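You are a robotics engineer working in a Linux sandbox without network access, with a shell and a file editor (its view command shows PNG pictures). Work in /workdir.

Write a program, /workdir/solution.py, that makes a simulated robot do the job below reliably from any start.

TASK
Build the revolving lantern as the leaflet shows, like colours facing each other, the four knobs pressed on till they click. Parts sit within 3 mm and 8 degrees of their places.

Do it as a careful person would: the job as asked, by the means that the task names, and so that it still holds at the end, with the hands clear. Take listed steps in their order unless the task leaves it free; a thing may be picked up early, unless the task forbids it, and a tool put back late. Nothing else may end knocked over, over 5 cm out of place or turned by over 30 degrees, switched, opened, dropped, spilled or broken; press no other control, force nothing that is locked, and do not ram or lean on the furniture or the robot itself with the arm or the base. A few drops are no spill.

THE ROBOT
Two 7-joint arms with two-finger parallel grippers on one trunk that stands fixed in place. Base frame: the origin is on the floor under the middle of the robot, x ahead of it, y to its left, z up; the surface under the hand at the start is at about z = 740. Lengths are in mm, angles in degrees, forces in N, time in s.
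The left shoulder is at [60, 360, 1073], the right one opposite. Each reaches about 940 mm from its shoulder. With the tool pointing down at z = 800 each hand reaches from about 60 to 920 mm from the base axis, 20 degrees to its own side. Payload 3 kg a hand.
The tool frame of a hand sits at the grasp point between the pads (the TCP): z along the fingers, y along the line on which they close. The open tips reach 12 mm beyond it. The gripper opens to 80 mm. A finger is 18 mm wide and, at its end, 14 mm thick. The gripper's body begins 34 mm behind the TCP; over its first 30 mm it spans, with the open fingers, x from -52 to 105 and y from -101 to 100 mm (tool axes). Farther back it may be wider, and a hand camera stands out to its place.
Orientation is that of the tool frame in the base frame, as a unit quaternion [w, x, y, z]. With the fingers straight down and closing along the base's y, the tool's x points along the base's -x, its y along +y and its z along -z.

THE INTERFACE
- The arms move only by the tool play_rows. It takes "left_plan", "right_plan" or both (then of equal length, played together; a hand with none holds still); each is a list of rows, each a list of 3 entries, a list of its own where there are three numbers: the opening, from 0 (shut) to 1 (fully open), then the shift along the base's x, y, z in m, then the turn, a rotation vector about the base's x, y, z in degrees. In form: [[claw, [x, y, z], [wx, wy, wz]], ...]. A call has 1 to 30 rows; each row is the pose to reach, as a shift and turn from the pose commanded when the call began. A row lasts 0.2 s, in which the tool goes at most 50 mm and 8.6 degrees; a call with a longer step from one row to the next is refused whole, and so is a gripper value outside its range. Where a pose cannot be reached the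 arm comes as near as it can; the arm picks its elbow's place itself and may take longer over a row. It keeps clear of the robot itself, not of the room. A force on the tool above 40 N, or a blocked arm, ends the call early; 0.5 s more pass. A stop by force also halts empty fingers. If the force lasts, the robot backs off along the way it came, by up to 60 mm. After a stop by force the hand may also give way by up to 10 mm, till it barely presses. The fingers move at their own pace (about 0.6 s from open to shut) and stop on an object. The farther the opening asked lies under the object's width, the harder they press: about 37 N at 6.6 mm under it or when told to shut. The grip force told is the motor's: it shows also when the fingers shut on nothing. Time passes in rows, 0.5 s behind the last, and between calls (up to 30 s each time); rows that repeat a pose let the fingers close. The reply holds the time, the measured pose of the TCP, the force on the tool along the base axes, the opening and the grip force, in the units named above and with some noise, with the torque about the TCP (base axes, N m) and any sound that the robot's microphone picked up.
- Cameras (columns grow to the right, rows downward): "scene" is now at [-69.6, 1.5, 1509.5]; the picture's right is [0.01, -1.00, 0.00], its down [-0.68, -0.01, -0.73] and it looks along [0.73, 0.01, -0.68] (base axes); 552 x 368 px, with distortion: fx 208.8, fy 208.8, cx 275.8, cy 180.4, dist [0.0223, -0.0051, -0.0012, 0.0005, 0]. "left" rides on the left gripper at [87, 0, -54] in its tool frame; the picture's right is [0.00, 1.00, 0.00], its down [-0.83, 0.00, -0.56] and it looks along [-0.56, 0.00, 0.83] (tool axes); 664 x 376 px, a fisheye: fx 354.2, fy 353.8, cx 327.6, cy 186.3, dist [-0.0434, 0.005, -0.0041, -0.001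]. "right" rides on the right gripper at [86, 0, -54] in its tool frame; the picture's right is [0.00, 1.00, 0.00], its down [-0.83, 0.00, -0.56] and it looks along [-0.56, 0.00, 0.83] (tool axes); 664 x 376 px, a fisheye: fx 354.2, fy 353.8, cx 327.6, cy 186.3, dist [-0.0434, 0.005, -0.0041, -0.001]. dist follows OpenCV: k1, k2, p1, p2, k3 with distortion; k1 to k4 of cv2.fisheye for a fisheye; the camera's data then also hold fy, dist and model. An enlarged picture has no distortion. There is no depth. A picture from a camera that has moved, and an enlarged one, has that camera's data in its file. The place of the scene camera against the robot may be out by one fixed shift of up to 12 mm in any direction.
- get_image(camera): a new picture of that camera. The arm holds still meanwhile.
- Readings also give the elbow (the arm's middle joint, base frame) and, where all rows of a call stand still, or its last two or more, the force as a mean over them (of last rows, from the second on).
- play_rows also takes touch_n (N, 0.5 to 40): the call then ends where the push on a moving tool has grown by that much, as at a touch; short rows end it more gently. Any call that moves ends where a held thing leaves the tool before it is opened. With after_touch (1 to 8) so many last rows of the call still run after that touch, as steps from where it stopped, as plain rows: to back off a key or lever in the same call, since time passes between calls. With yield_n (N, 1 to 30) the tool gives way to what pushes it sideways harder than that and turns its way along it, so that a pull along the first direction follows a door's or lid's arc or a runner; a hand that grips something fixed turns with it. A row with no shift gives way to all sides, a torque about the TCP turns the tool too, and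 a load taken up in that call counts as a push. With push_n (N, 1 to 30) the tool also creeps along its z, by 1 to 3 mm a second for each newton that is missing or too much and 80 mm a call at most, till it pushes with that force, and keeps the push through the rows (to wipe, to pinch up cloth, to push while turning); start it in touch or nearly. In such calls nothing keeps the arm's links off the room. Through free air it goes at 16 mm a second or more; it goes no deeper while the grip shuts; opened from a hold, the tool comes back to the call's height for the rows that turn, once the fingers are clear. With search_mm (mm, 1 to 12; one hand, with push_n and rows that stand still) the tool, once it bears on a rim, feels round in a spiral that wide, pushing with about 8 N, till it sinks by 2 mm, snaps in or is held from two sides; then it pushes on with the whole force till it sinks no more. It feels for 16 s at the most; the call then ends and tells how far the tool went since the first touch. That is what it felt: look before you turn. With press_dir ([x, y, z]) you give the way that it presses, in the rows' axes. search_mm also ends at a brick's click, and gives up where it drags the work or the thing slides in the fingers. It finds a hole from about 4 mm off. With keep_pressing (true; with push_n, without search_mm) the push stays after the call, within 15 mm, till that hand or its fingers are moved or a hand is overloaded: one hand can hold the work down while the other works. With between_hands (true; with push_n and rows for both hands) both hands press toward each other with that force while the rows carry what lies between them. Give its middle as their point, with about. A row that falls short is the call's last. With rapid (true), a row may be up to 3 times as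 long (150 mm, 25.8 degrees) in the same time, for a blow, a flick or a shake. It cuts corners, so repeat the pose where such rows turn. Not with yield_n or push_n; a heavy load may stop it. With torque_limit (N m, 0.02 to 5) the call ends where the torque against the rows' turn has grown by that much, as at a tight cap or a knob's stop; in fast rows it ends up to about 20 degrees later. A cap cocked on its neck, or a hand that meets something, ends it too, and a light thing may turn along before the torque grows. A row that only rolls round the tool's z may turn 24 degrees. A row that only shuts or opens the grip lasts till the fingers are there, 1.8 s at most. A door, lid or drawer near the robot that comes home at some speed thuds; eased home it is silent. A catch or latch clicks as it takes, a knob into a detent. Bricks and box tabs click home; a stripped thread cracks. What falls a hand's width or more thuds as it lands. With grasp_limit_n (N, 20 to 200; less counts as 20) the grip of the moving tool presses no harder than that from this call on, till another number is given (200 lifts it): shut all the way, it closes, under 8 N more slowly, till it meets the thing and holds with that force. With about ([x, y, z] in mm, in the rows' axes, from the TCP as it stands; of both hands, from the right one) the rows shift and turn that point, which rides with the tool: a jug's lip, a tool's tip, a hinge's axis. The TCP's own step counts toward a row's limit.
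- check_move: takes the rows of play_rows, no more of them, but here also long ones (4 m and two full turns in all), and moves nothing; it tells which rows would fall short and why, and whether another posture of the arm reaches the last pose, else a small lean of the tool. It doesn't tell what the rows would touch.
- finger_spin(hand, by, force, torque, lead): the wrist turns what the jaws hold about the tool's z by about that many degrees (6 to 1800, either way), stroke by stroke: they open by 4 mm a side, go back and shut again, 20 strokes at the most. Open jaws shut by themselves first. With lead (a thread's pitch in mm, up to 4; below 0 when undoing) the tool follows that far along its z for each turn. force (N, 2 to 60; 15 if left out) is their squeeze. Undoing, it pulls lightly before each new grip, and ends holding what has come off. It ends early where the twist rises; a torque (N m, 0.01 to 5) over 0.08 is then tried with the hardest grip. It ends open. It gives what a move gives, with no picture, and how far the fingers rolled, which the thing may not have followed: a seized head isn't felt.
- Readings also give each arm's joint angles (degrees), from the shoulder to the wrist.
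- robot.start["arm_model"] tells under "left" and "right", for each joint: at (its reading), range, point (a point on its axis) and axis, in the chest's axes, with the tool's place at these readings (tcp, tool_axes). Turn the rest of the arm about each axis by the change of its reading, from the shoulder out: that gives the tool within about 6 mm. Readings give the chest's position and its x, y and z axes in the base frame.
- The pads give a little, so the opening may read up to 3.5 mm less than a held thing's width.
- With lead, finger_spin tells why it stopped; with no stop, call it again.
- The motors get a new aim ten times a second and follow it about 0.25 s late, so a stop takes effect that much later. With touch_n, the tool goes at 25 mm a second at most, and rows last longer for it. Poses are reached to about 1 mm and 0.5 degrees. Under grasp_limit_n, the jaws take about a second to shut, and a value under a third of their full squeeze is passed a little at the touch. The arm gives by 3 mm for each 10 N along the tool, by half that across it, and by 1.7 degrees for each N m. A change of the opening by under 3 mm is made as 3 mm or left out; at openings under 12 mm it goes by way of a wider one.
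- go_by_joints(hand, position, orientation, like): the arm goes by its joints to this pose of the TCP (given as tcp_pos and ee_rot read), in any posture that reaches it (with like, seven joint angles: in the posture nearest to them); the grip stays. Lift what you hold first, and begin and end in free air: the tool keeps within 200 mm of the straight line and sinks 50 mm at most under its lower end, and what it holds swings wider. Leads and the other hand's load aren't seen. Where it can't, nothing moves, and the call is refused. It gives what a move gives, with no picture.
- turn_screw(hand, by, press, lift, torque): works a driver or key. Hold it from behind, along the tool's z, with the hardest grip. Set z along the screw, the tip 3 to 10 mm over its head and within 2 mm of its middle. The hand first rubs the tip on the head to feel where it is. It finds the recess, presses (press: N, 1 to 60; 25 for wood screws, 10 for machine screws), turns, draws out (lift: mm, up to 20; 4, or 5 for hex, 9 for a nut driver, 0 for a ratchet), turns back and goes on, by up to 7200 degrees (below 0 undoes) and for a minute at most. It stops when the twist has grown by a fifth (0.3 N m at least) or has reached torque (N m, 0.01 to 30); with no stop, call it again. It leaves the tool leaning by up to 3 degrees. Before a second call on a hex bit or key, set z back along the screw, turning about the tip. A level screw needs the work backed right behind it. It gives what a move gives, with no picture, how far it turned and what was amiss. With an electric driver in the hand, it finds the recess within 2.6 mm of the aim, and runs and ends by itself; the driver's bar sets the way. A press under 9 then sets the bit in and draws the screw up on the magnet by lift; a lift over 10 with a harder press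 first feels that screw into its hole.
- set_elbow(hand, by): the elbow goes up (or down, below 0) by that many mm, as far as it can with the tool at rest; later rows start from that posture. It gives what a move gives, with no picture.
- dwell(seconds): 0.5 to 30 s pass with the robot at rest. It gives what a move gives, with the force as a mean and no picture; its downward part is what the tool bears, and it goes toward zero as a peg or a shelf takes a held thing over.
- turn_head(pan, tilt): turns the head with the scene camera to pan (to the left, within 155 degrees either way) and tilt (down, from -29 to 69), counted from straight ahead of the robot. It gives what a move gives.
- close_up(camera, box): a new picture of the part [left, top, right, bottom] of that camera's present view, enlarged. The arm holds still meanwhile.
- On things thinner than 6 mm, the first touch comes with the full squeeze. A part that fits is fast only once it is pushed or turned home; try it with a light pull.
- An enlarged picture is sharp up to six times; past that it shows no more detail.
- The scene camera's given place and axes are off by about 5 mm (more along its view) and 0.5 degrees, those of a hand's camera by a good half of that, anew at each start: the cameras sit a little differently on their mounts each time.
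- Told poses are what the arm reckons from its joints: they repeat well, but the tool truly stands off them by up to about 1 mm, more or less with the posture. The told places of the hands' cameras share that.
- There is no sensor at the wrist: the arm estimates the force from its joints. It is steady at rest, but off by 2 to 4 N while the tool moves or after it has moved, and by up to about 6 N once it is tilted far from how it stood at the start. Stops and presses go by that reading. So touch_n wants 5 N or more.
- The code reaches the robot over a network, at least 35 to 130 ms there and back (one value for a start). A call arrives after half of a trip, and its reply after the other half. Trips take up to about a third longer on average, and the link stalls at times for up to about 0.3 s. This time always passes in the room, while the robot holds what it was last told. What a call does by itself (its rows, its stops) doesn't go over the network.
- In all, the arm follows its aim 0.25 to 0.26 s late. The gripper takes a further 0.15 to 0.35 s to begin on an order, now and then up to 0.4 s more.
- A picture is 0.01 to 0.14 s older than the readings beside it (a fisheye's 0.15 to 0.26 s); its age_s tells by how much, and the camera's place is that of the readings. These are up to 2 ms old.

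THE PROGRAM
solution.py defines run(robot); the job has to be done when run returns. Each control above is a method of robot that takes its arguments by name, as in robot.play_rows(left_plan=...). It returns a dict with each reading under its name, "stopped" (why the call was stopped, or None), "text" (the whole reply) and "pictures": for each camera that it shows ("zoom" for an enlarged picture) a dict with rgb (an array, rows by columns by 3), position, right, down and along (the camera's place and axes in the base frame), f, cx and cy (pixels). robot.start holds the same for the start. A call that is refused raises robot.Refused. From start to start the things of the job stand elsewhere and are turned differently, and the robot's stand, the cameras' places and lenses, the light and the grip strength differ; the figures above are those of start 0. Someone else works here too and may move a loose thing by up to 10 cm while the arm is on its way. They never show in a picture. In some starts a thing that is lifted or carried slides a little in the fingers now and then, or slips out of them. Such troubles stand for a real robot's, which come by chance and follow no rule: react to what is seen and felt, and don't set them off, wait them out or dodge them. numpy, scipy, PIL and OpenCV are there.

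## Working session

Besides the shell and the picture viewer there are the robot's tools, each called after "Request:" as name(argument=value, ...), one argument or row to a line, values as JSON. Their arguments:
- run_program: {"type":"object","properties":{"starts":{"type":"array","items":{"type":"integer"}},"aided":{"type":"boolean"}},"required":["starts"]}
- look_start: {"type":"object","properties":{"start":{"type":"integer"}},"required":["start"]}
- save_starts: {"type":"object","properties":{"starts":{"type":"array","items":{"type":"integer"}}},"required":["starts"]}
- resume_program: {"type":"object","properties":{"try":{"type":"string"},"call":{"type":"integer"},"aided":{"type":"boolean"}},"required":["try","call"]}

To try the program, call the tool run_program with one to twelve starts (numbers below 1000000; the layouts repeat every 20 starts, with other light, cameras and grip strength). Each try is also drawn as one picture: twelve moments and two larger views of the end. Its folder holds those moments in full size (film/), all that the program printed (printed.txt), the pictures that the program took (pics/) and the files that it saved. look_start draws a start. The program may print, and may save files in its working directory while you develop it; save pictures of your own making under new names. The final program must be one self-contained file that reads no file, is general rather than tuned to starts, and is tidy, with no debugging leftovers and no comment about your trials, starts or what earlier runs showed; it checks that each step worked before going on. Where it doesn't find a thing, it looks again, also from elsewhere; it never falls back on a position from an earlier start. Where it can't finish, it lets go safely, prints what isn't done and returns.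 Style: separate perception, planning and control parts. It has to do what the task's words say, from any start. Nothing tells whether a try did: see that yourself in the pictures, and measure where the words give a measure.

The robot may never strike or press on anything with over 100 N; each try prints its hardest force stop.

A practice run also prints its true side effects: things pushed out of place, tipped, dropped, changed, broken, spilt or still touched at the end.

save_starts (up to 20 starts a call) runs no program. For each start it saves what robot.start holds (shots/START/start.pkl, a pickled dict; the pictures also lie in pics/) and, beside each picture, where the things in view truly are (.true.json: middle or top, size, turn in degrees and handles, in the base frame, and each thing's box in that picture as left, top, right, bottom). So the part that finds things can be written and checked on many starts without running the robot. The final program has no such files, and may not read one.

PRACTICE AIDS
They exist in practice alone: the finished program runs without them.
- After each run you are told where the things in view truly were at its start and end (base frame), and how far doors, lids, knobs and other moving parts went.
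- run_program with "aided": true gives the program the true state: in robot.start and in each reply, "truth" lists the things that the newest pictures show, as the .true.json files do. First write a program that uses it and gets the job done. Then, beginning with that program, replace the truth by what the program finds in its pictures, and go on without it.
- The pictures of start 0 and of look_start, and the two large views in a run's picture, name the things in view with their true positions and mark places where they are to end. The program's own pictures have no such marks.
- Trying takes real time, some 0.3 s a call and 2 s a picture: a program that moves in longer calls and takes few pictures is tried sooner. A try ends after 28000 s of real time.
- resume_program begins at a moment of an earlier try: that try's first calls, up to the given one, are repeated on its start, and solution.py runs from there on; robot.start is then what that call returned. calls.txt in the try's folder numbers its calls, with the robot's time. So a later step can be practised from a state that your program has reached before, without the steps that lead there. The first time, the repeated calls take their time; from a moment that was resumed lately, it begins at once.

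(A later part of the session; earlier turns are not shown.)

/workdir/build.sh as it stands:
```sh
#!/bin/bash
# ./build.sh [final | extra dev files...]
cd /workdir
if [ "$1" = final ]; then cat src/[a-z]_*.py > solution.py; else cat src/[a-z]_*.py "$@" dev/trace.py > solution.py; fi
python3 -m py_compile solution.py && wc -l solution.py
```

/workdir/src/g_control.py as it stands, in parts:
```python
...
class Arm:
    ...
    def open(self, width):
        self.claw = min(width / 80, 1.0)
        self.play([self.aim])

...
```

Request:
run_program(
  starts=[42,45,46,49,51,54,57,58,63,68,72,76],
)

```text
start 42: the program ran to its end; ended at 1227 s after 655 calls; force stops 0; side effects: none; picture: runs/037_start42/film.png
truly, at the start (base frame, mm): lantern base middle [741.0, 18.0, 824.0], turned -112.0 degrees; lantern post middle [841.0, 472.0, 814.0], turned -75.0 degrees; lantern panel middle [862.0, -174.0, 808.0], turned -12.0 degrees; lantern post middle [855.0, 420.0, 814.0], turned -75.0 degrees; lantern panel middle [851.0, -225.0, 808.0], turned -12.0 degrees; lantern post middle [869.0, 368.0, 814.0], turned -75.0 degrees; lantern panel middle [842.0, -268.0, 808.0], turned -12.0 degrees; lantern post middle [883.0, 316.0, 814.0], turned -75.0 degrees; lantern panel middle [831.0, -318.0, 808.0], turned -12.0 degrees; tea light middle [573.0, 186.0, 757.0], turned -112.0 degrees; tea light middle [615.0, 296.0, 757.0], turned -113.0 degrees; lantern spindle middle [897.0, 263.0, 798.0], turned -75.0 degrees; shadow wheel middle [718.0, 282.0, 771.0], turned -83.0 degrees; lantern top middle [643.0, -249.0, 762.0], turned -109.0 degrees; lantern knob middle [575.0, 122.0, 751.0], turned -78.0 degrees; lantern knob middle [625.0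, 202.0, 751.0], turned -103.0 degrees
truly, at the end (base frame, mm): lantern base middle [753.0, -4.0, 824.0], turned -110.0 degrees; lantern post middle [670.0, -43.0, 824.0], turned -109.0 degrees; lantern panel middle [815.0, -25.0, 825.0], turned 70.0 degrees; lantern post middle [714.0, 79.0, 824.0], turned -110.0 degrees; lantern panel middle [775.0, 58.0, 825.0], turned -19.0 degrees; lantern post middle [793.0, -87.0, 824.0], turned -109.0 degrees; lantern panel middle [692.0, 18.0, 825.0], turned 70.0 degrees; lantern post middle [836.0, 36.0, 824.0], turned -109.0 degrees; lantern panel middle [732.0, -65.0, 825.0], turned -20.0 degrees; tea light middle [742.0, -37.0, 779.0], turned 139.0 degrees; tea light middle [765.0, 31.0, 779.0], turned 30.0 degrees; lantern spindle middle [753.0, -3.0, 808.0], turned -140.0 degrees; shadow wheel middle [753.0, -4.0, 838.0], turned -27.0 degrees; lantern top middle [753.0, -3.0, 908.0], turned -110.0 degrees; lantern knob middle [713.0, 79.0, 907.0], turned -83.0 degrees; lantern knob middle [670.0, -43.0, 907.0], turned -91.0 degrees
Setback: the tea light slipped out of the left hand
Setback: the tea light is not where it stood
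The lantern is built.

start 45: the program ran to its end; ended at 950 s after 543 calls; force stops 0; side effects: none; picture: runs/037_start45/film.png
truly, at the start (base frame, mm): lantern base middle [793.0, 68.0, 824.0], turned -76.0 degrees; lantern post middle [820.0, 469.0, 814.0], turned -76.0 degrees; lantern panel middle [810.0, -106.0, 808.0], turned 31.0 degrees; lantern post middle [834.0, 417.0, 814.0], turned -76.0 degrees; lantern panel middle [836.0, -150.0, 808.0], turned 31.0 degrees; lantern post middle [847.0, 365.0, 814.0], turned -76.0 degrees; lantern panel middle [859.0, -188.0, 808.0], turned 31.0 degrees; lantern post middle [861.0, 312.0, 814.0], turned -76.0 degrees; lantern panel middle [885.0, -232.0, 808.0], turned 31.0 degrees; tea light middle [610.0, 269.0, 757.0], turned -129.0 degrees; tea light middle [613.0, 379.0, 757.0], turned -70.0 degrees; lantern spindle middle [874.0, 260.0, 798.0], turned -76.0 degrees; shadow wheel middle [721.0, 299.0, 771.0], turned -87.0 degrees; lantern top middle [639.0, -197.0, 762.0], turned -103.0 degrees; lantern knob middle [596.0, 145.0, 751.0], turned -88.0 degrees; lantern knob middle [559.0, 143.0, 751.0], turned -102.0 degrees
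truly, at the end (base frame, mm): lantern base middle [689.0, 19.0, 824.0], turned -83.0 degrees; lantern post middle [632.0, -53.0, 824.0], turned -84.0 degrees; lantern panel middle [754.0, 27.0, 825.0], turned 97.0 degrees; lantern post middle [617.0, 76.0, 824.0], turned 7.0 degrees; lantern panel middle [681.0, 83.0, 825.0], turned 6.0 degrees; lantern post middle [761.0, -38.0, 824.0], turned -82.0 degrees; lantern panel middle [624.0, 12.0, 825.0], turned 97.0 degrees; lantern post middle [746.0, 91.0, 824.0], turned -171.0 degrees; lantern panel middle [697.0, -46.0, 825.0], turned 6.0 degrees; tea light middle [694.0, -16.0, 779.0], turned 149.0 degrees; tea light middle [685.0, 54.0, 779.0], turned 27.0 degrees; lantern spindle middle [689.0, 19.0, 808.0], turned -116.0 degrees; shadow wheel middle [690.0, 19.0, 838.0], turned -156.0 degrees; lantern top middle [689.0, 20.0, 908.0], turned -83.0 degrees; lantern knob middle [617.0, 76.0, 907.0], turned -52.0 degrees; lantern knob middle [632.0, -53.0, 907.0], turned -96.0 degrees
The lantern is built.

start 46: the program ran to its end; ended at 901 s after 498 calls; force stops 0; side effects: none; picture: runs/037_start46/film.png
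truly, at the start (base frame, mm): lantern base middle [721.0, 20.0, 824.0], turned -99.0 degrees; lantern post middle [846.0, 456.0, 814.0], turned -84.0 degrees; lantern panel middle [815.0, -183.0, 808.0], turned 19.0 degrees; lantern post middle [852.0, 402.0, 814.0], turned -84.0 degrees; lantern panel middle [832.0, -232.0, 808.0], turned 19.0 degrees; lantern post middle [857.0, 349.0, 814.0], turned -84.0 degrees; lantern panel middle [846.0, -274.0, 808.0], turned 19.0 degrees; lantern post middle [863.0, 295.0, 814.0], turned -84.0 degrees; lantern panel middle [863.0, -322.0, 808.0], turned 19.0 degrees; tea light middle [601.0, 255.0, 757.0], turned -101.0 degrees; tea light middle [640.0, 379.0, 757.0], turned -63.0 degrees; lantern spindle middle [869.0, 241.0, 798.0], turned -84.0 degrees; shadow wheel middle [745.0, 264.0, 771.0], turned -105.0 degrees; lantern top middle [632.0, -233.0, 762.0], turned -102.0 degrees; lantern knob middle [681.0, 155.0, 751.0], turned -76.0 degrees; lantern knob middle [603.0, 182.0, 751.0], turned -69.0 degrees
truly, at the end (base frame, mm): lantern base middle [721.0, 20.0, 824.0], turned -99.0 degrees; lantern post middle [647.0, -35.0, 824.0], turned -99.0 degrees; lantern panel middle [786.0, 10.0, 825.0], turned 81.0 degrees; lantern post middle [667.0, 93.0, 824.0], turned -99.0 degrees; lantern panel middle [731.0, 83.0, 825.0], turned -8.0 degrees; lantern post middle [776.0, -54.0, 824.0], turned -96.0 degrees; lantern panel middle [657.0, 30.0, 825.0], turned 81.0 degrees; lantern post middle [795.0, 74.0, 824.0], turned 172.0 degrees; lantern panel middle [711.0, -44.0, 825.0], turned -9.0 degrees; tea light middle [716.0, -15.0, 779.0], turned 161.0 degrees; tea light middle [727.0, 55.0, 779.0], turned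 19.0 degrees; shadow wheel middle [722.0, 20.0, 838.0], turned -39.0 degrees; lantern top middle [721.0, 20.0, 908.0], turned -99.0 degrees; lantern knob middle [795.0, 75.0, 907.0], turned -9.0 degrees; lantern knob middle [667.0, 94.0, 907.0], turned -62.0 degrees; lantern knob middle [647.0, -35.0, 907.0], turned -98.0 degrees
The lantern is built.

start 49: the program ran to its end; ended at 1076 s after 585 calls; force stops 1, the hardest at 40 N; side effects: none; picture: runs/037_start49/film.png
truly, at the start (base frame, mm): lantern base middle [781.0, 27.0, 824.0], turned -72.0 degrees; lantern post middle [815.0, 449.0, 814.0], turned -75.0 degrees; lantern panel middle [859.0, -131.0, 808.0], turned -11.0 degrees; lantern post middle [829.0, 396.0, 814.0], turned -75.0 degrees; lantern panel middle [849.0, -182.0, 808.0], turned -11.0 degrees; lantern post middle [843.0, 344.0, 814.0], turned -75.0 degrees; lantern panel middle [840.0, -226.0, 808.0], turned -11.0 degrees; lantern post middle [857.0, 292.0, 814.0], turned -75.0 degrees; lantern panel middle [830.0, -276.0, 808.0], turned -11.0 degrees; tea light middle [580.0, 257.0, 757.0], turned -76.0 degrees; tea light middle [638.0, 378.0, 757.0], turned -72.0 degrees; lantern spindle middle [871.0, 240.0, 798.0], turned -75.0 degrees; shadow wheel middle [711.0, 246.0, 771.0], turned -100.0 degrees; lantern top middle [658.0, -230.0, 762.0], turned -96.0 degrees; lantern knob middle [635.0, 197.0, 751.0], turned -113.0 degrees; lantern knob middle [630.0, -41.0, 751.0], turned -90.0 degrees
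truly, at the end (base frame, mm): lantern base middle [653.0, 24.0, 824.0], turned -49.0 degrees; lantern post middle [647.0, -67.0, 824.0], turned -48.0 degrees; lantern panel middle [702.0, 68.0, 825.0], turned -48.0 degrees; lantern post middle [562.0, 31.0, 824.0], turned 42.0 degrees; lantern panel middle [610.0, 75.0, 825.0], turned 42.0 degrees; lantern post middle [745.0, 19.0, 824.0], turned -50.0 degrees; lantern panel middle [605.0, -18.0, 825.0], turned -49.0 degrees; lantern post middle [659.0, 117.0, 824.0], turned -140.0 degrees; lantern panel middle [696.0, -23.0, 825.0], turned 41.0 degrees; tea light middle [678.0, -3.0, 779.0], turned -125.0 degrees; tea light middle [629.0, 51.0, 779.0], turned 60.0 degrees; lantern spindle middle [654.0, 25.0, 808.0], turned -81.0 degrees; shadow wheel middle [654.0, 25.0, 838.0], turned -59.0 degrees; lantern top middle [654.0, 25.0, 908.0], turned 131.0 degrees; lantern knob middle [659.0, 116.0, 907.0], turned -72.0 degrees; lantern knob middle [745.0, 19.0, 907.0], turned -138.0 degrees
Setback: the lantern is not where it stood
The lantern is built.

start 51: the program ran to its end; ended at 934 s after 522 calls; force stops 0; side effects: none; picture: runs/037_start51/film.png
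truly, at the start (base frame, mm): lantern base middle [740.0, 22.0, 824.0], turned -126.0 degrees; lantern post middle [850.0, 432.0, 814.0], turned -93.0 degrees; lantern panel middle [829.0, -148.0, 808.0], turned 9.0 degrees; lantern post middle [847.0, 378.0, 814.0], turned -93.0 degrees; lantern panel middle [837.0, -199.0, 808.0], turned 9.0 degrees; lantern post middle [844.0, 324.0, 814.0], turned -93.0 degrees; lantern panel middle [844.0, -243.0, 808.0], turned 9.0 degrees; lantern post middle [841.0, 270.0, 814.0], turned -93.0 degrees; lantern panel middle [853.0, -294.0, 808.0], turned 9.0 degrees; tea light middle [631.0, 250.0, 757.0], turned -121.0 degrees; tea light middle [597.0, 348.0, 757.0], turned -56.0 degrees; lantern spindle middle [838.0, 216.0, 798.0], turned -93.0 degrees; shadow wheel middle [747.0, 246.0, 771.0], turned -93.0 degrees; lantern top middle [643.0, -214.0, 762.0], turned -76.0 degrees; lantern knob middle [603.0, 174.0, 751.0], turned -85.0 degrees; lantern knob middle [567.0, 107.0, 751.0], turned -52.0 degrees
truly, at the end (base frame, mm): lantern base middle [716.0, 11.0, 824.0], turned -127.0 degrees; lantern post middle [626.0, -2.0, 824.0], turned -126.0 degrees; lantern panel middle [768.0, -28.0, 825.0], turned 53.0 degrees; lantern post middle [703.0, 102.0, 824.0], turned -126.0 degrees; lantern panel middle [755.0, 63.0, 825.0], turned -37.0 degrees; lantern post middle [729.0, -80.0, 824.0], turned -127.0 degrees; lantern panel middle [664.0, 50.0, 825.0], turned 53.0 degrees; lantern post middle [807.0, 24.0, 824.0], turned -127.0 degrees; lantern panel middle [677.0, -41.0, 825.0], turned -37.0 degrees; tea light middle [694.0, -17.0, 779.0], turned 112.0 degrees; tea light middle [738.0, 40.0, 779.0], turned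 -3.0 degrees; lantern spindle middle [716.0, 11.0, 808.0], turned -82.0 degrees; shadow wheel middle [716.0, 11.0, 838.0], turned -56.0 degrees; lantern top middle [716.0, 12.0, 908.0], turned 53.0 degrees; lantern knob middle [703.0, 102.0, 907.0], turned -92.0 degrees; lantern knob middle [625.0, -2.0, 907.0], turned 1.0 degrees
The lantern is built.

start 54: the program ran to its end; ended at 1621 s after 859 calls; force stops 0; side effects: none; picture: runs/037_start54/film.png
truly, at the start (base frame, mm): lantern base middle [767.0, 14.0, 824.0], turned -75.0 degrees; lantern post middle [835.0, 482.0, 814.0], turned -73.0 degrees; lantern panel middle [851.0, -167.0, 808.0], turned -1.0 degrees; lantern post middle [850.0, 430.0, 814.0], turned -73.0 degrees; lantern panel middle [850.0, -218.0, 808.0], turned -1.0 degrees; lantern post middle [866.0, 378.0, 814.0], turned -73.0 degrees; lantern panel middle [850.0, -263.0, 808.0], turned -1.0 degrees; lantern post middle [881.0, 326.0, 814.0], turned -73.0 degrees; lantern panel middle [849.0, -314.0, 808.0], turned -1.0 degrees; tea light middle [589.0, 200.0, 757.0], turned -64.0 degrees; tea light middle [602.0, 358.0, 757.0], turned -89.0 degrees; lantern spindle middle [896.0, 275.0, 798.0], turned -73.0 degrees; shadow wheel middle [737.0, 232.0, 771.0], turned -98.0 degrees; lantern top middle [663.0, -245.0, 762.0], turned -67.0 degrees; lantern knob middle [641.0, 190.0, 751.0], turned -108.0 degrees; lantern knob middle [573.0, 104.0, 751.0], turned -69.0 degrees
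truly, at the end (base frame, mm): lantern base middle [718.0, 1.0, 824.0], turned -90.0 degrees; lantern post middle [654.0, -64.0, 824.0], turned -92.0 degrees; lantern panel middle [784.0, 2.0, 825.0], turned 91.0 degrees; lantern post middle [653.0, 65.0, 824.0], turned 0.0 degrees; lantern panel middle [719.0, -64.0, 825.0], turned 0.0 degrees; lantern post middle [784.0, -64.0, 824.0], turned 0.0 degrees; lantern panel middle [654.0, 1.0, 825.0], turned 91.0 degrees; lantern post middle [782.0, 66.0, 824.0], turned -179.0 degrees; lantern panel middle [718.0, 66.0, 825.0], turned 1.0 degrees; tea light middle [719.0, -35.0, 779.0], turned -150.0 degrees; tea light middle [718.0, 36.0, 779.0], turned 6.0 degrees; lantern spindle middle [718.0, 1.0, 808.0], turned -120.0 degrees; shadow wheel middle [718.0, 1.0, 838.0], turned -27.0 degrees; lantern top middle [719.0, 0.0, 908.0], turned 91.0 degrees; lantern knob middle [653.0, -64.0, 907.0], turned 77.0 degrees; lantern knob middle [782.0, 67.0, 907.0], turned -66.0 degrees
Setback: the tea light is not where it stood
Setback: the tea light would not go in
Setback: the left hand met something on its way down
Setback: the shadow wheel slipped out of the left hand
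Setback: the yellow panel slipped out of the right hand
Setback: the yellow panel cannot be stood on a free spot
Setback: the knob slipped out of the left hand
The lantern is built.

start 57: the program ran to its end; ended at 998 s after 556 calls; force stops 0; side effects: none; picture: runs/037_start57/film.png
truly, at the start (base frame, mm): lantern base middle [753.0, 12.0, 824.0], turned -96.0 degrees; lantern post middle [848.0, 417.0, 814.0], turned -76.0 degrees; lantern panel middle [830.0, -163.0, 808.0], turned 11.0 degrees; lantern post middle [861.0, 364.0, 814.0], turned -76.0 degrees; lantern panel middle [840.0, -213.0, 808.0], turned 11.0 degrees; lantern post middle [875.0, 312.0, 814.0], turned -76.0 degrees; lantern panel middle [849.0, -257.0, 808.0], turned 11.0 degrees; lantern post middle [888.0, 259.0, 814.0], turned -76.0 degrees; lantern panel middle [859.0, -308.0, 808.0], turned 11.0 degrees; tea light middle [622.0, 202.0, 757.0], turned -62.0 degrees; tea light middle [640.0, 293.0, 757.0], turned -118.0 degrees; lantern spindle middle [901.0, 207.0, 798.0], turned -76.0 degrees; shadow wheel middle [756.0, 287.0, 771.0], turned -89.0 degrees; lantern top middle [642.0, -246.0, 762.0], turned -112.0 degrees; lantern knob middle [661.0, 151.0, 751.0], turned -64.0 degrees; lantern knob middle [619.0, 67.0, 751.0], turned -102.0 degrees
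truly, at the end (base frame, mm): lantern base middle [727.0, 1.0, 824.0], turned -99.0 degrees; lantern post middle [652.0, -53.0, 824.0], turned -101.0 degrees; lantern panel middle [663.0, 12.0, 825.0], turned -99.0 degrees; lantern post middle [674.0, 76.0, 824.0], turned -100.0 degrees; lantern panel middle [738.0, 66.0, 825.0], turned -9.0 degrees; lantern post middle [781.0, -73.0, 824.0], turned -97.0 degrees; lantern panel middle [792.0, -10.0, 825.0], turned 80.0 degrees; lantern post middle [802.0, 55.0, 824.0], turned -100.0 degrees; lantern panel middle [717.0, -63.0, 825.0], turned -9.0 degrees; tea light middle [722.0, -34.0, 779.0], turned -158.0 degrees; tea light middle [734.0, 36.0, 779.0], turned -37.0 degrees; lantern spindle middle [728.0, 2.0, 808.0], turned -175.0 degrees; shadow wheel middle [727.0, 1.0, 838.0], turned -18.0 degrees; lantern top middle [728.0, 1.0, 908.0], turned -99.0 degrees; lantern knob middle [802.0, 55.0, 907.0], turned -27.0 degrees; lantern knob middle [674.0, 76.0, 907.0], turned -82.0 degrees
The lantern is built.

start 58: the program ran to its end; ended at 1382 s after 629 calls; force stops 0; side effects: none; picture: runs/037_start58/film.png
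truly, at the start (base frame, mm): lantern base middle [789.0, 60.0, 824.0], turned -71.0 degrees; lantern post middle [855.0, 467.0, 814.0], turned -96.0 degrees; lantern panel middle [904.0, -163.0, 808.0], turned -27.0 degrees; lantern post middle [849.0, 413.0, 814.0], turned -96.0 degrees; lantern panel middle [880.0, -209.0, 808.0], turned -27.0 degrees; lantern post middle [844.0, 359.0, 814.0], turned -96.0 degrees; lantern panel middle [861.0, -248.0, 808.0], turned -27.0 degrees; lantern post middle [838.0, 306.0, 814.0], turned -96.0 degrees; lantern panel middle [837.0, -295.0, 808.0], turned -27.0 degrees; tea light middle [610.0, 266.0, 757.0], turned -104.0 degrees; tea light middle [592.0, 330.0, 757.0], turned -112.0 degrees; lantern spindle middle [832.0, 252.0, 798.0], turned -96.0 degrees; shadow wheel middle [715.0, 294.0, 771.0], turned -58.0 degrees; lantern top middle [689.0, -202.0, 762.0], turned -90.0 degrees; lantern knob middle [575.0, 197.0, 751.0], turned -104.0 degrees; lantern knob middle [594.0, 98.0, 751.0], turned -90.0 degrees
truly, at the end (base frame, mm): lantern base middle [651.0, 38.0, 824.0], turned -53.0 degrees; lantern post middle [639.0, -53.0, 824.0], turned -53.0 degrees; lantern panel middle [600.0, -1.0, 825.0], turned 128.0 degrees; lantern post middle [560.0, 50.0, 824.0], turned -51.0 degrees; lantern panel middle [611.0, 90.0, 825.0], turned 37.0 degrees; lantern post middle [743.0, 26.0, 824.0], turned -52.0 degrees; lantern panel middle [703.0, 78.0, 825.0], turned -53.0 degrees; lantern post middle [664.0, 129.0, 824.0], turned -143.0 degrees; lantern panel middle [691.0, -14.0, 825.0], turned 37.0 degrees; tea light middle [673.0, 9.0, 779.0], turned -172.0 degrees; tea light middle [630.0, 66.0, 779.0],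 turned 15.0 degrees; lantern spindle middle [651.0, 38.0, 808.0], turned -97.0 degrees; shadow wheel middle [652.0, 38.0, 838.0], turned -96.0 degrees; lantern top middle [652.0, 38.0, 908.0], turned -53.0 degrees; lantern knob middle [560.0, 50.0, 907.0], turned -80.0 degrees; lantern knob middle [639.0, -53.0, 907.0], turned -68.0 degrees
Setback: the lantern is not where it stood
The lantern is built.

start 63: the program ran to its end; ended at 1049 s after 575 calls; force stops 0; side effects: none; picture: runs/037_start63/film.png
truly, at the start (base frame, mm): lantern base middle [765.0, 55.0, 824.0], turned -81.0 degrees; lantern post middle [823.0, 474.0, 814.0], turned -88.0 degrees; lantern panel middle [889.0, -107.0, 808.0], turned -17.0 degrees; lantern post middle [825.0, 420.0, 814.0], turned -88.0 degrees; lantern panel middle [875.0, -157.0, 808.0], turned -17.0 degrees; lantern post middle [827.0, 366.0, 814.0], turned -88.0 degrees; lantern panel middle [862.0, -199.0, 808.0], turned -17.0 degrees; lantern post middle [829.0, 312.0, 814.0], turned -88.0 degrees; lantern panel middle [847.0, -249.0, 808.0], turned -17.0 degrees; tea light middle [610.0, 184.0, 757.0], turned -98.0 degrees; tea light middle [645.0, 329.0, 757.0], turned -74.0 degrees; lantern spindle middle [831.0, 258.0, 798.0], turned -88.0 degrees; shadow wheel middle [709.0, 227.0, 771.0], turned -75.0 degrees; lantern top middle [658.0, -213.0, 762.0], turned -83.0 degrees; lantern knob middle [616.0, 117.0, 751.0], turned -86.0 degrees; lantern knob middle [559.0, 83.0, 751.0], turned -113.0 degrees
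truly, at the end (base frame, mm): lantern base middle [699.0, 33.0, 824.0], turned -85.0 degrees; lantern post middle [640.0, -38.0, 824.0], turned -85.0 degrees; lantern panel middle [764.0, 39.0, 825.0], turned 95.0 degrees; lantern post middle [629.0, 91.0, 824.0], turned 4.0 degrees; lantern panel middle [694.0, 97.0, 825.0], turned 5.0 degrees; lantern post middle [770.0, -26.0, 824.0], turned -85.0 degrees; lantern panel middle [634.0, 27.0, 825.0], turned 95.0 degrees; lantern post middle [758.0, 103.0, 824.0], turned -174.0 degrees; lantern panel middle [705.0, -32.0, 825.0], turned 5.0 degrees; tea light middle [703.0, -2.0, 779.0], turned -167.0 degrees; tea light middle [696.0, 68.0, 779.0], turned 20.0 degrees; lantern spindle middle [699.0, 33.0, 808.0], turned -129.0 degrees; shadow wheel middle [699.0, 33.0, 838.0], turned -69.0 degrees; lantern top middle [699.0, 33.0, 908.0], turned 95.0 degrees; lantern knob middle [758.0, 103.0, 907.0], turned -82.0 degrees; lantern knob middle [628.0, 92.0, 907.0], turned -136.0 degrees
The lantern is built.

start 68: the program ran to its end; ended at 1065 s after 580 calls; force stops 0; side effects: none; picture: runs/037_start68/film.png
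truly, at the start (base frame, mm): lantern base middle [754.0, 80.0, 824.0], turned -84.0 degrees; lantern post middle [844.0, 497.0, 814.0], turned -90.0 degrees; lantern panel middle [891.0, -95.0, 808.0], turned -25.0 degrees; lantern post middle [844.0, 443.0, 814.0], turned -90.0 degrees; lantern panel middle [868.0, -142.0, 808.0], turned -25.0 degrees; lantern post middle [843.0, 389.0, 814.0], turned -90.0 degrees; lantern panel middle [849.0, -182.0, 808.0], turned -25.0 degrees; lantern post middle [843.0, 335.0, 814.0], turned -90.0 degrees; lantern panel middle [827.0, -229.0, 808.0], turned -25.0 degrees; tea light middle [667.0, 253.0, 757.0], turned -99.0 degrees; tea light middle [594.0, 325.0, 757.0], turned -84.0 degrees; lantern spindle middle [843.0, 281.0, 798.0], turned -90.0 degrees; shadow wheel middle [750.0, 249.0, 771.0], turned -85.0 degrees; lantern top middle [659.0, -171.0, 762.0], turned -79.0 degrees; lantern knob middle [586.0, 196.0, 751.0], turned -72.0 degrees; lantern knob middle [623.0, 122.0, 751.0], turned -107.0 degrees
truly, at the end (base frame, mm): lantern base middle [663.0, 67.0, 824.0], turned -84.0 degrees; lantern post middle [605.0, -5.0, 824.0], turned -85.0 degrees; lantern panel middle [597.0, 61.0, 825.0], turned 97.0 degrees; lantern post middle [591.0, 125.0, 824.0], turned -177.0 degrees; lantern panel middle [656.0, 131.0, 825.0], turned 6.0 degrees; lantern post middle [734.0, 10.0, 824.0], turned -82.0 degrees; lantern panel middle [727.0, 75.0, 825.0], turned 96.0 degrees; lantern post middle [720.0, 139.0, 824.0], turned -173.0 degrees; lantern panel middle [670.0, 2.0, 825.0], turned 7.0 degrees; tea light middle [667.0, 32.0, 779.0], turned 177.0 degrees; tea light middle [659.0, 102.0, 779.0], turned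 13.0 degrees; shadow wheel middle [663.0, 67.0, 838.0], turned 175.0 degrees; lantern top middle [663.0, 67.0, 908.0], turned 96.0 degrees; lantern knob middle [720.0, 139.0, 907.0], turned -21.0 degrees; lantern knob middle [591.0, 125.0, 907.0], turned -88.0 degrees; lantern knob middle [734.0, 10.0, 907.0], turned -111.0 degrees
The lantern is built.

start 72: the program ran to its end; ended at 1142 s after 648 calls; force stops 0; side effects: none; picture: runs/037_start72/film.png
truly, at the start (base frame, mm): lantern base middle [795.0, 64.0, 824.0], turned -103.0 degrees; lantern post middle [867.0, 462.0, 814.0], turned -103.0 degrees; lantern panel middle [806.0, -87.0, 808.0], turned 4.0 degrees; lantern post middle [855.0, 409.0, 814.0], turned -103.0 degrees; lantern panel middle [810.0, -138.0, 808.0], turned 4.0 degrees; lantern post middle [843.0, 356.0, 814.0], turned -103.0 degrees; lantern panel middle [813.0, -183.0, 808.0], turned 4.0 degrees; lantern post middle [831.0, 304.0, 814.0], turned -103.0 degrees; lantern panel middle [817.0, -234.0, 808.0], turned 4.0 degrees; tea light middle [587.0, 127.0, 757.0], turned -58.0 degrees; tea light middle [624.0, 277.0, 757.0], turned -62.0 degrees; lantern spindle middle [819.0, 251.0, 798.0], turned -103.0 degrees; shadow wheel middle [716.0, 238.0, 771.0], turned -86.0 degrees; lantern top middle [658.0, -265.0, 762.0], turned -89.0 degrees; lantern knob middle [655.0, 85.0, 751.0], turned -77.0 degrees; lantern knob middle [653.0, 3.0, 751.0], turned -104.0 degrees
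truly, at the end (base frame, mm): lantern base middle [717.0, 64.0, 824.0], turned -105.0 degrees; lantern post middle [638.0, 17.0, 824.0], turned -105.0 degrees; lantern panel middle [655.0, 79.0, 825.0], turned -104.0 degrees; lantern post middle [671.0, 143.0, 824.0], turned -105.0 degrees; lantern panel middle [734.0, 127.0, 825.0], turned -15.0 degrees; lantern post middle [764.0, -15.0, 824.0], turned -104.0 degrees; lantern panel middle [780.0, 47.0, 825.0], turned 75.0 degrees; lantern post middle [796.0, 111.0, 824.0], turned -103.0 degrees; lantern panel middle [701.0, 0.0, 825.0], turned -15.0 degrees; tea light middle [708.0, 29.0, 779.0], turned 179.0 degrees; tea light middle [726.0, 98.0, 779.0], turned 14.0 degrees; lantern spindle middle [717.0, 65.0, 808.0], turned -150.0 degrees; shadow wheel middle [717.0, 64.0, 838.0], turned -86.0 degrees; lantern top middle [718.0, 64.0, 908.0], turned 76.0 degrees; lantern knob middle [670.0, 144.0, 907.0], turned -91.0 degrees; lantern knob middle [796.0, 111.0, 907.0], turned -58.0 degrees
Setback: the knob is not where it stood
Setback: the knob would not go in
The lantern is built.

start 76: the program ran to its end; ended at 994 s after 551 calls; force stops 0; side effects: none; picture: runs/037_start76/film.png
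truly, at the start (base frame, mm): lantern base middle [798.0, 51.0, 824.0], turned -117.0 degrees; lantern post middle [846.0, 496.0, 814.0], turned -89.0 degrees; lantern panel middle [866.0, -165.0, 808.0], turned -16.0 degrees; lantern post middle [847.0, 442.0, 814.0], turned -89.0 degrees; lantern panel middle [851.0, -214.0, 808.0], turned -16.0 degrees; lantern post middle [848.0, 388.0, 814.0], turned -89.0 degrees; lantern panel middle [839.0, -257.0, 808.0], turned -16.0 degrees; lantern post middle [849.0, 334.0, 814.0], turned -89.0 degrees; lantern panel middle [824.0, -306.0, 808.0], turned -16.0 degrees; tea light middle [604.0, 250.0, 757.0], turned -106.0 degrees; tea light middle [731.0, 374.0, 757.0], turned -70.0 degrees; lantern spindle middle [850.0, 280.0, 798.0], turned -89.0 degrees; shadow wheel middle [732.0, 261.0, 771.0], turned -97.0 degrees; lantern top middle [641.0, -230.0, 762.0], turned -79.0 degrees; lantern knob middle [611.0, 194.0, 751.0], turned -60.0 degrees; lantern knob middle [556.0, -13.0, 751.0], turned -92.0 degrees
truly, at the end (base frame, mm): lantern base middle [675.0, 50.0, 824.0], turned -129.0 degrees; lantern post middle [584.0, 41.0, 824.0], turned -128.0 degrees; lantern panel middle [726.0, 10.0, 825.0], turned 52.0 degrees; lantern post middle [665.0, 142.0, 824.0], turned -128.0 degrees; lantern panel middle [715.0, 101.0, 825.0], turned -39.0 degrees; lantern post middle [685.0, -41.0, 824.0], turned -41.0 degrees; lantern panel middle [624.0, 91.0, 825.0], turned 51.0 degrees; lantern post middle [766.0, 61.0, 824.0], turned -41.0 degrees; lantern panel middle [634.0, 1.0, 825.0], turned -39.0 degrees; tea light middle [653.0, 23.0, 779.0], turned 125.0 degrees; tea light middle [697.0, 78.0, 779.0],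 turned 12.0 degrees; shadow wheel middle [675.0, 50.0, 838.0], turned -61.0 degrees; lantern top middle [675.0, 51.0, 908.0], turned 51.0 degrees; lantern knob middle [766.0, 61.0, 907.0], turned 36.0 degrees; lantern knob middle [664.0, 142.0, 907.0], turned -132.0 degrees; lantern knob middle [685.0, -41.0, 907.0], turned -130.0 degrees
Setback: the knob cannot be stood on a free spot
The lantern is built.
```

```bash
cd /workdir; ls runs/037_start54 runs/037_start54/film; ls runs/037_start54/pics | tail -4; head -3 runs/037_start54/calls.txt | cut -c1-250; grep -c . runs/037_start54/calls.txt; grep -i -m3 "heard\|snap" runs/037_start54/calls.txt | cut -c1-200; cat mont.py
```

```text
runs/037_start54:
calls.txt
film
film.png
pics
printed.txt
solution.py

runs/037_start54/film:
00_0s.png
01_51s.png
02_94s.png
03_160s.png
04_258s.png
05_398s.png
06_552s.png
07_768s.png
08_954s.png
09_1176s.png
10_1375s.png
11_1621s.png
919_zoom.json
919_zoom.png
920_zoom.json
920_zoom.png
1 1.1 s turn_head
2 1.2 s get_image
3 4.4 s play_rows
859
import sys
from PIL import Image, ImageDraw
def mont(files,out,cols=2,scale=1.0):
    ims=[Image.open(f).convert('RGB') for f in files]
    if scale!=1: ims=[i.resize((int(i.width*scale),int(i.height*scale)),Image.LANCZOS) for i in ims]
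    w=max(i.width for i in ims);h=max(i.height for i in ims)
    rows=(len(ims)+cols-1)//cols
    M=Image.new('RGB',(w*cols,h*rows))
    for k,i in enumerate(ims):
        M.paste(i,((k%cols)*w,(k//cols)*h))
        ImageDraw.Draw(M).text(((k%cols)*w+3,(k//cols)*h+3),files[k].split('/')[-1],fill=(255,255,0))
    M.save(out)
if __name__=='__main__':
    mont(sys.argv[4:],sys.argv[1],int(sys.argv[2]),float(sys.argv[3]))
```

```bash
cd /workdir && cat > dev/ends.py <<'E'
# ends.py RUN : the second last picture (the watching hand's view of the lantern) of each try, side by side
import sys,glob
from PIL import Image, ImageDraw
D=sorted(glob.glob(f'/workdir/runs/{sys.argv[1]}_*')); S=int(sys.argv[2]) if len(sys.argv)>2 else 330
M=Image.new('RGB',(4*S,S*((len(D)+3)//4)))
for k,d in enumerate(D):
    P=sorted(glob.glob(d+'/pics/*.png'),key=lambda f:int(f.split('/')[-1].split('_')[0]))
    M.paste(Image.open(P[-2]).convert('RGB').resize((S,S),Image.LANCZOS),(k%4*S,k//4*S)); ImageDraw.Draw(M).text((k%4*S+4,k//4*S+4),d.split('_')[-1],fill=(255,255,0))
M.save('/tmp/m.png')
E
python3 dev/ends.py 037; for d in runs/033_*; do echo -n "$(basename $d):$(grep -c 'snap\|click' $d/log.txt) "; done
```

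```text
033_start21:0 033_start23:4 033_start24:4 033_start27:4 033_start28:4 033_start30:4 033_start32:4 033_start33:4 033_start35:4 033_start36:4 033_start39:4 033_start40:4 
```

View /tmp/m.png

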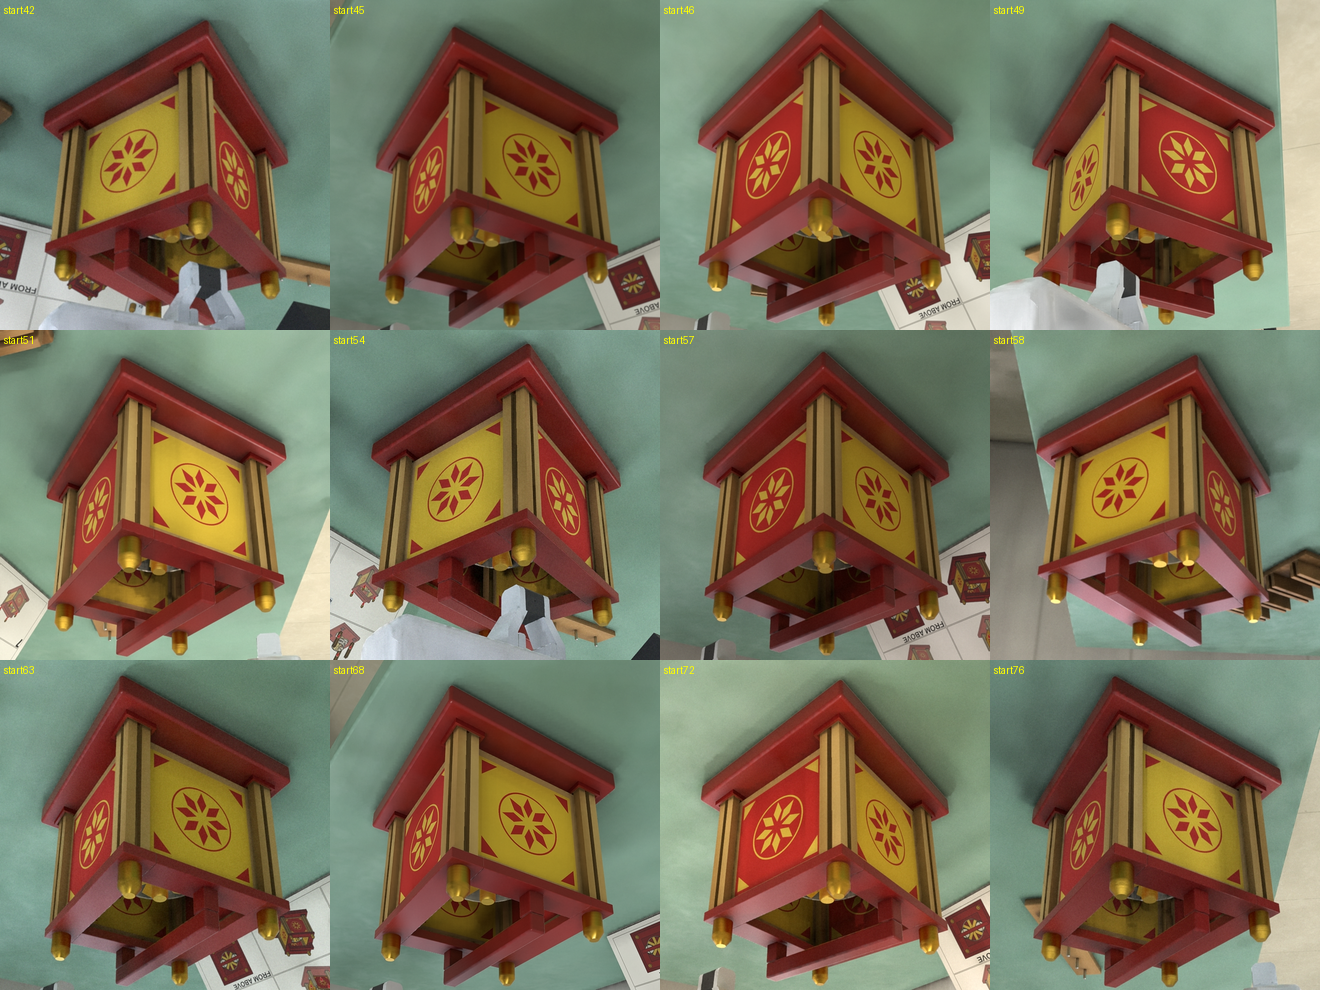

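```bash
cd /workdir && ./build.sh
```

```text
2852 solution.py
```

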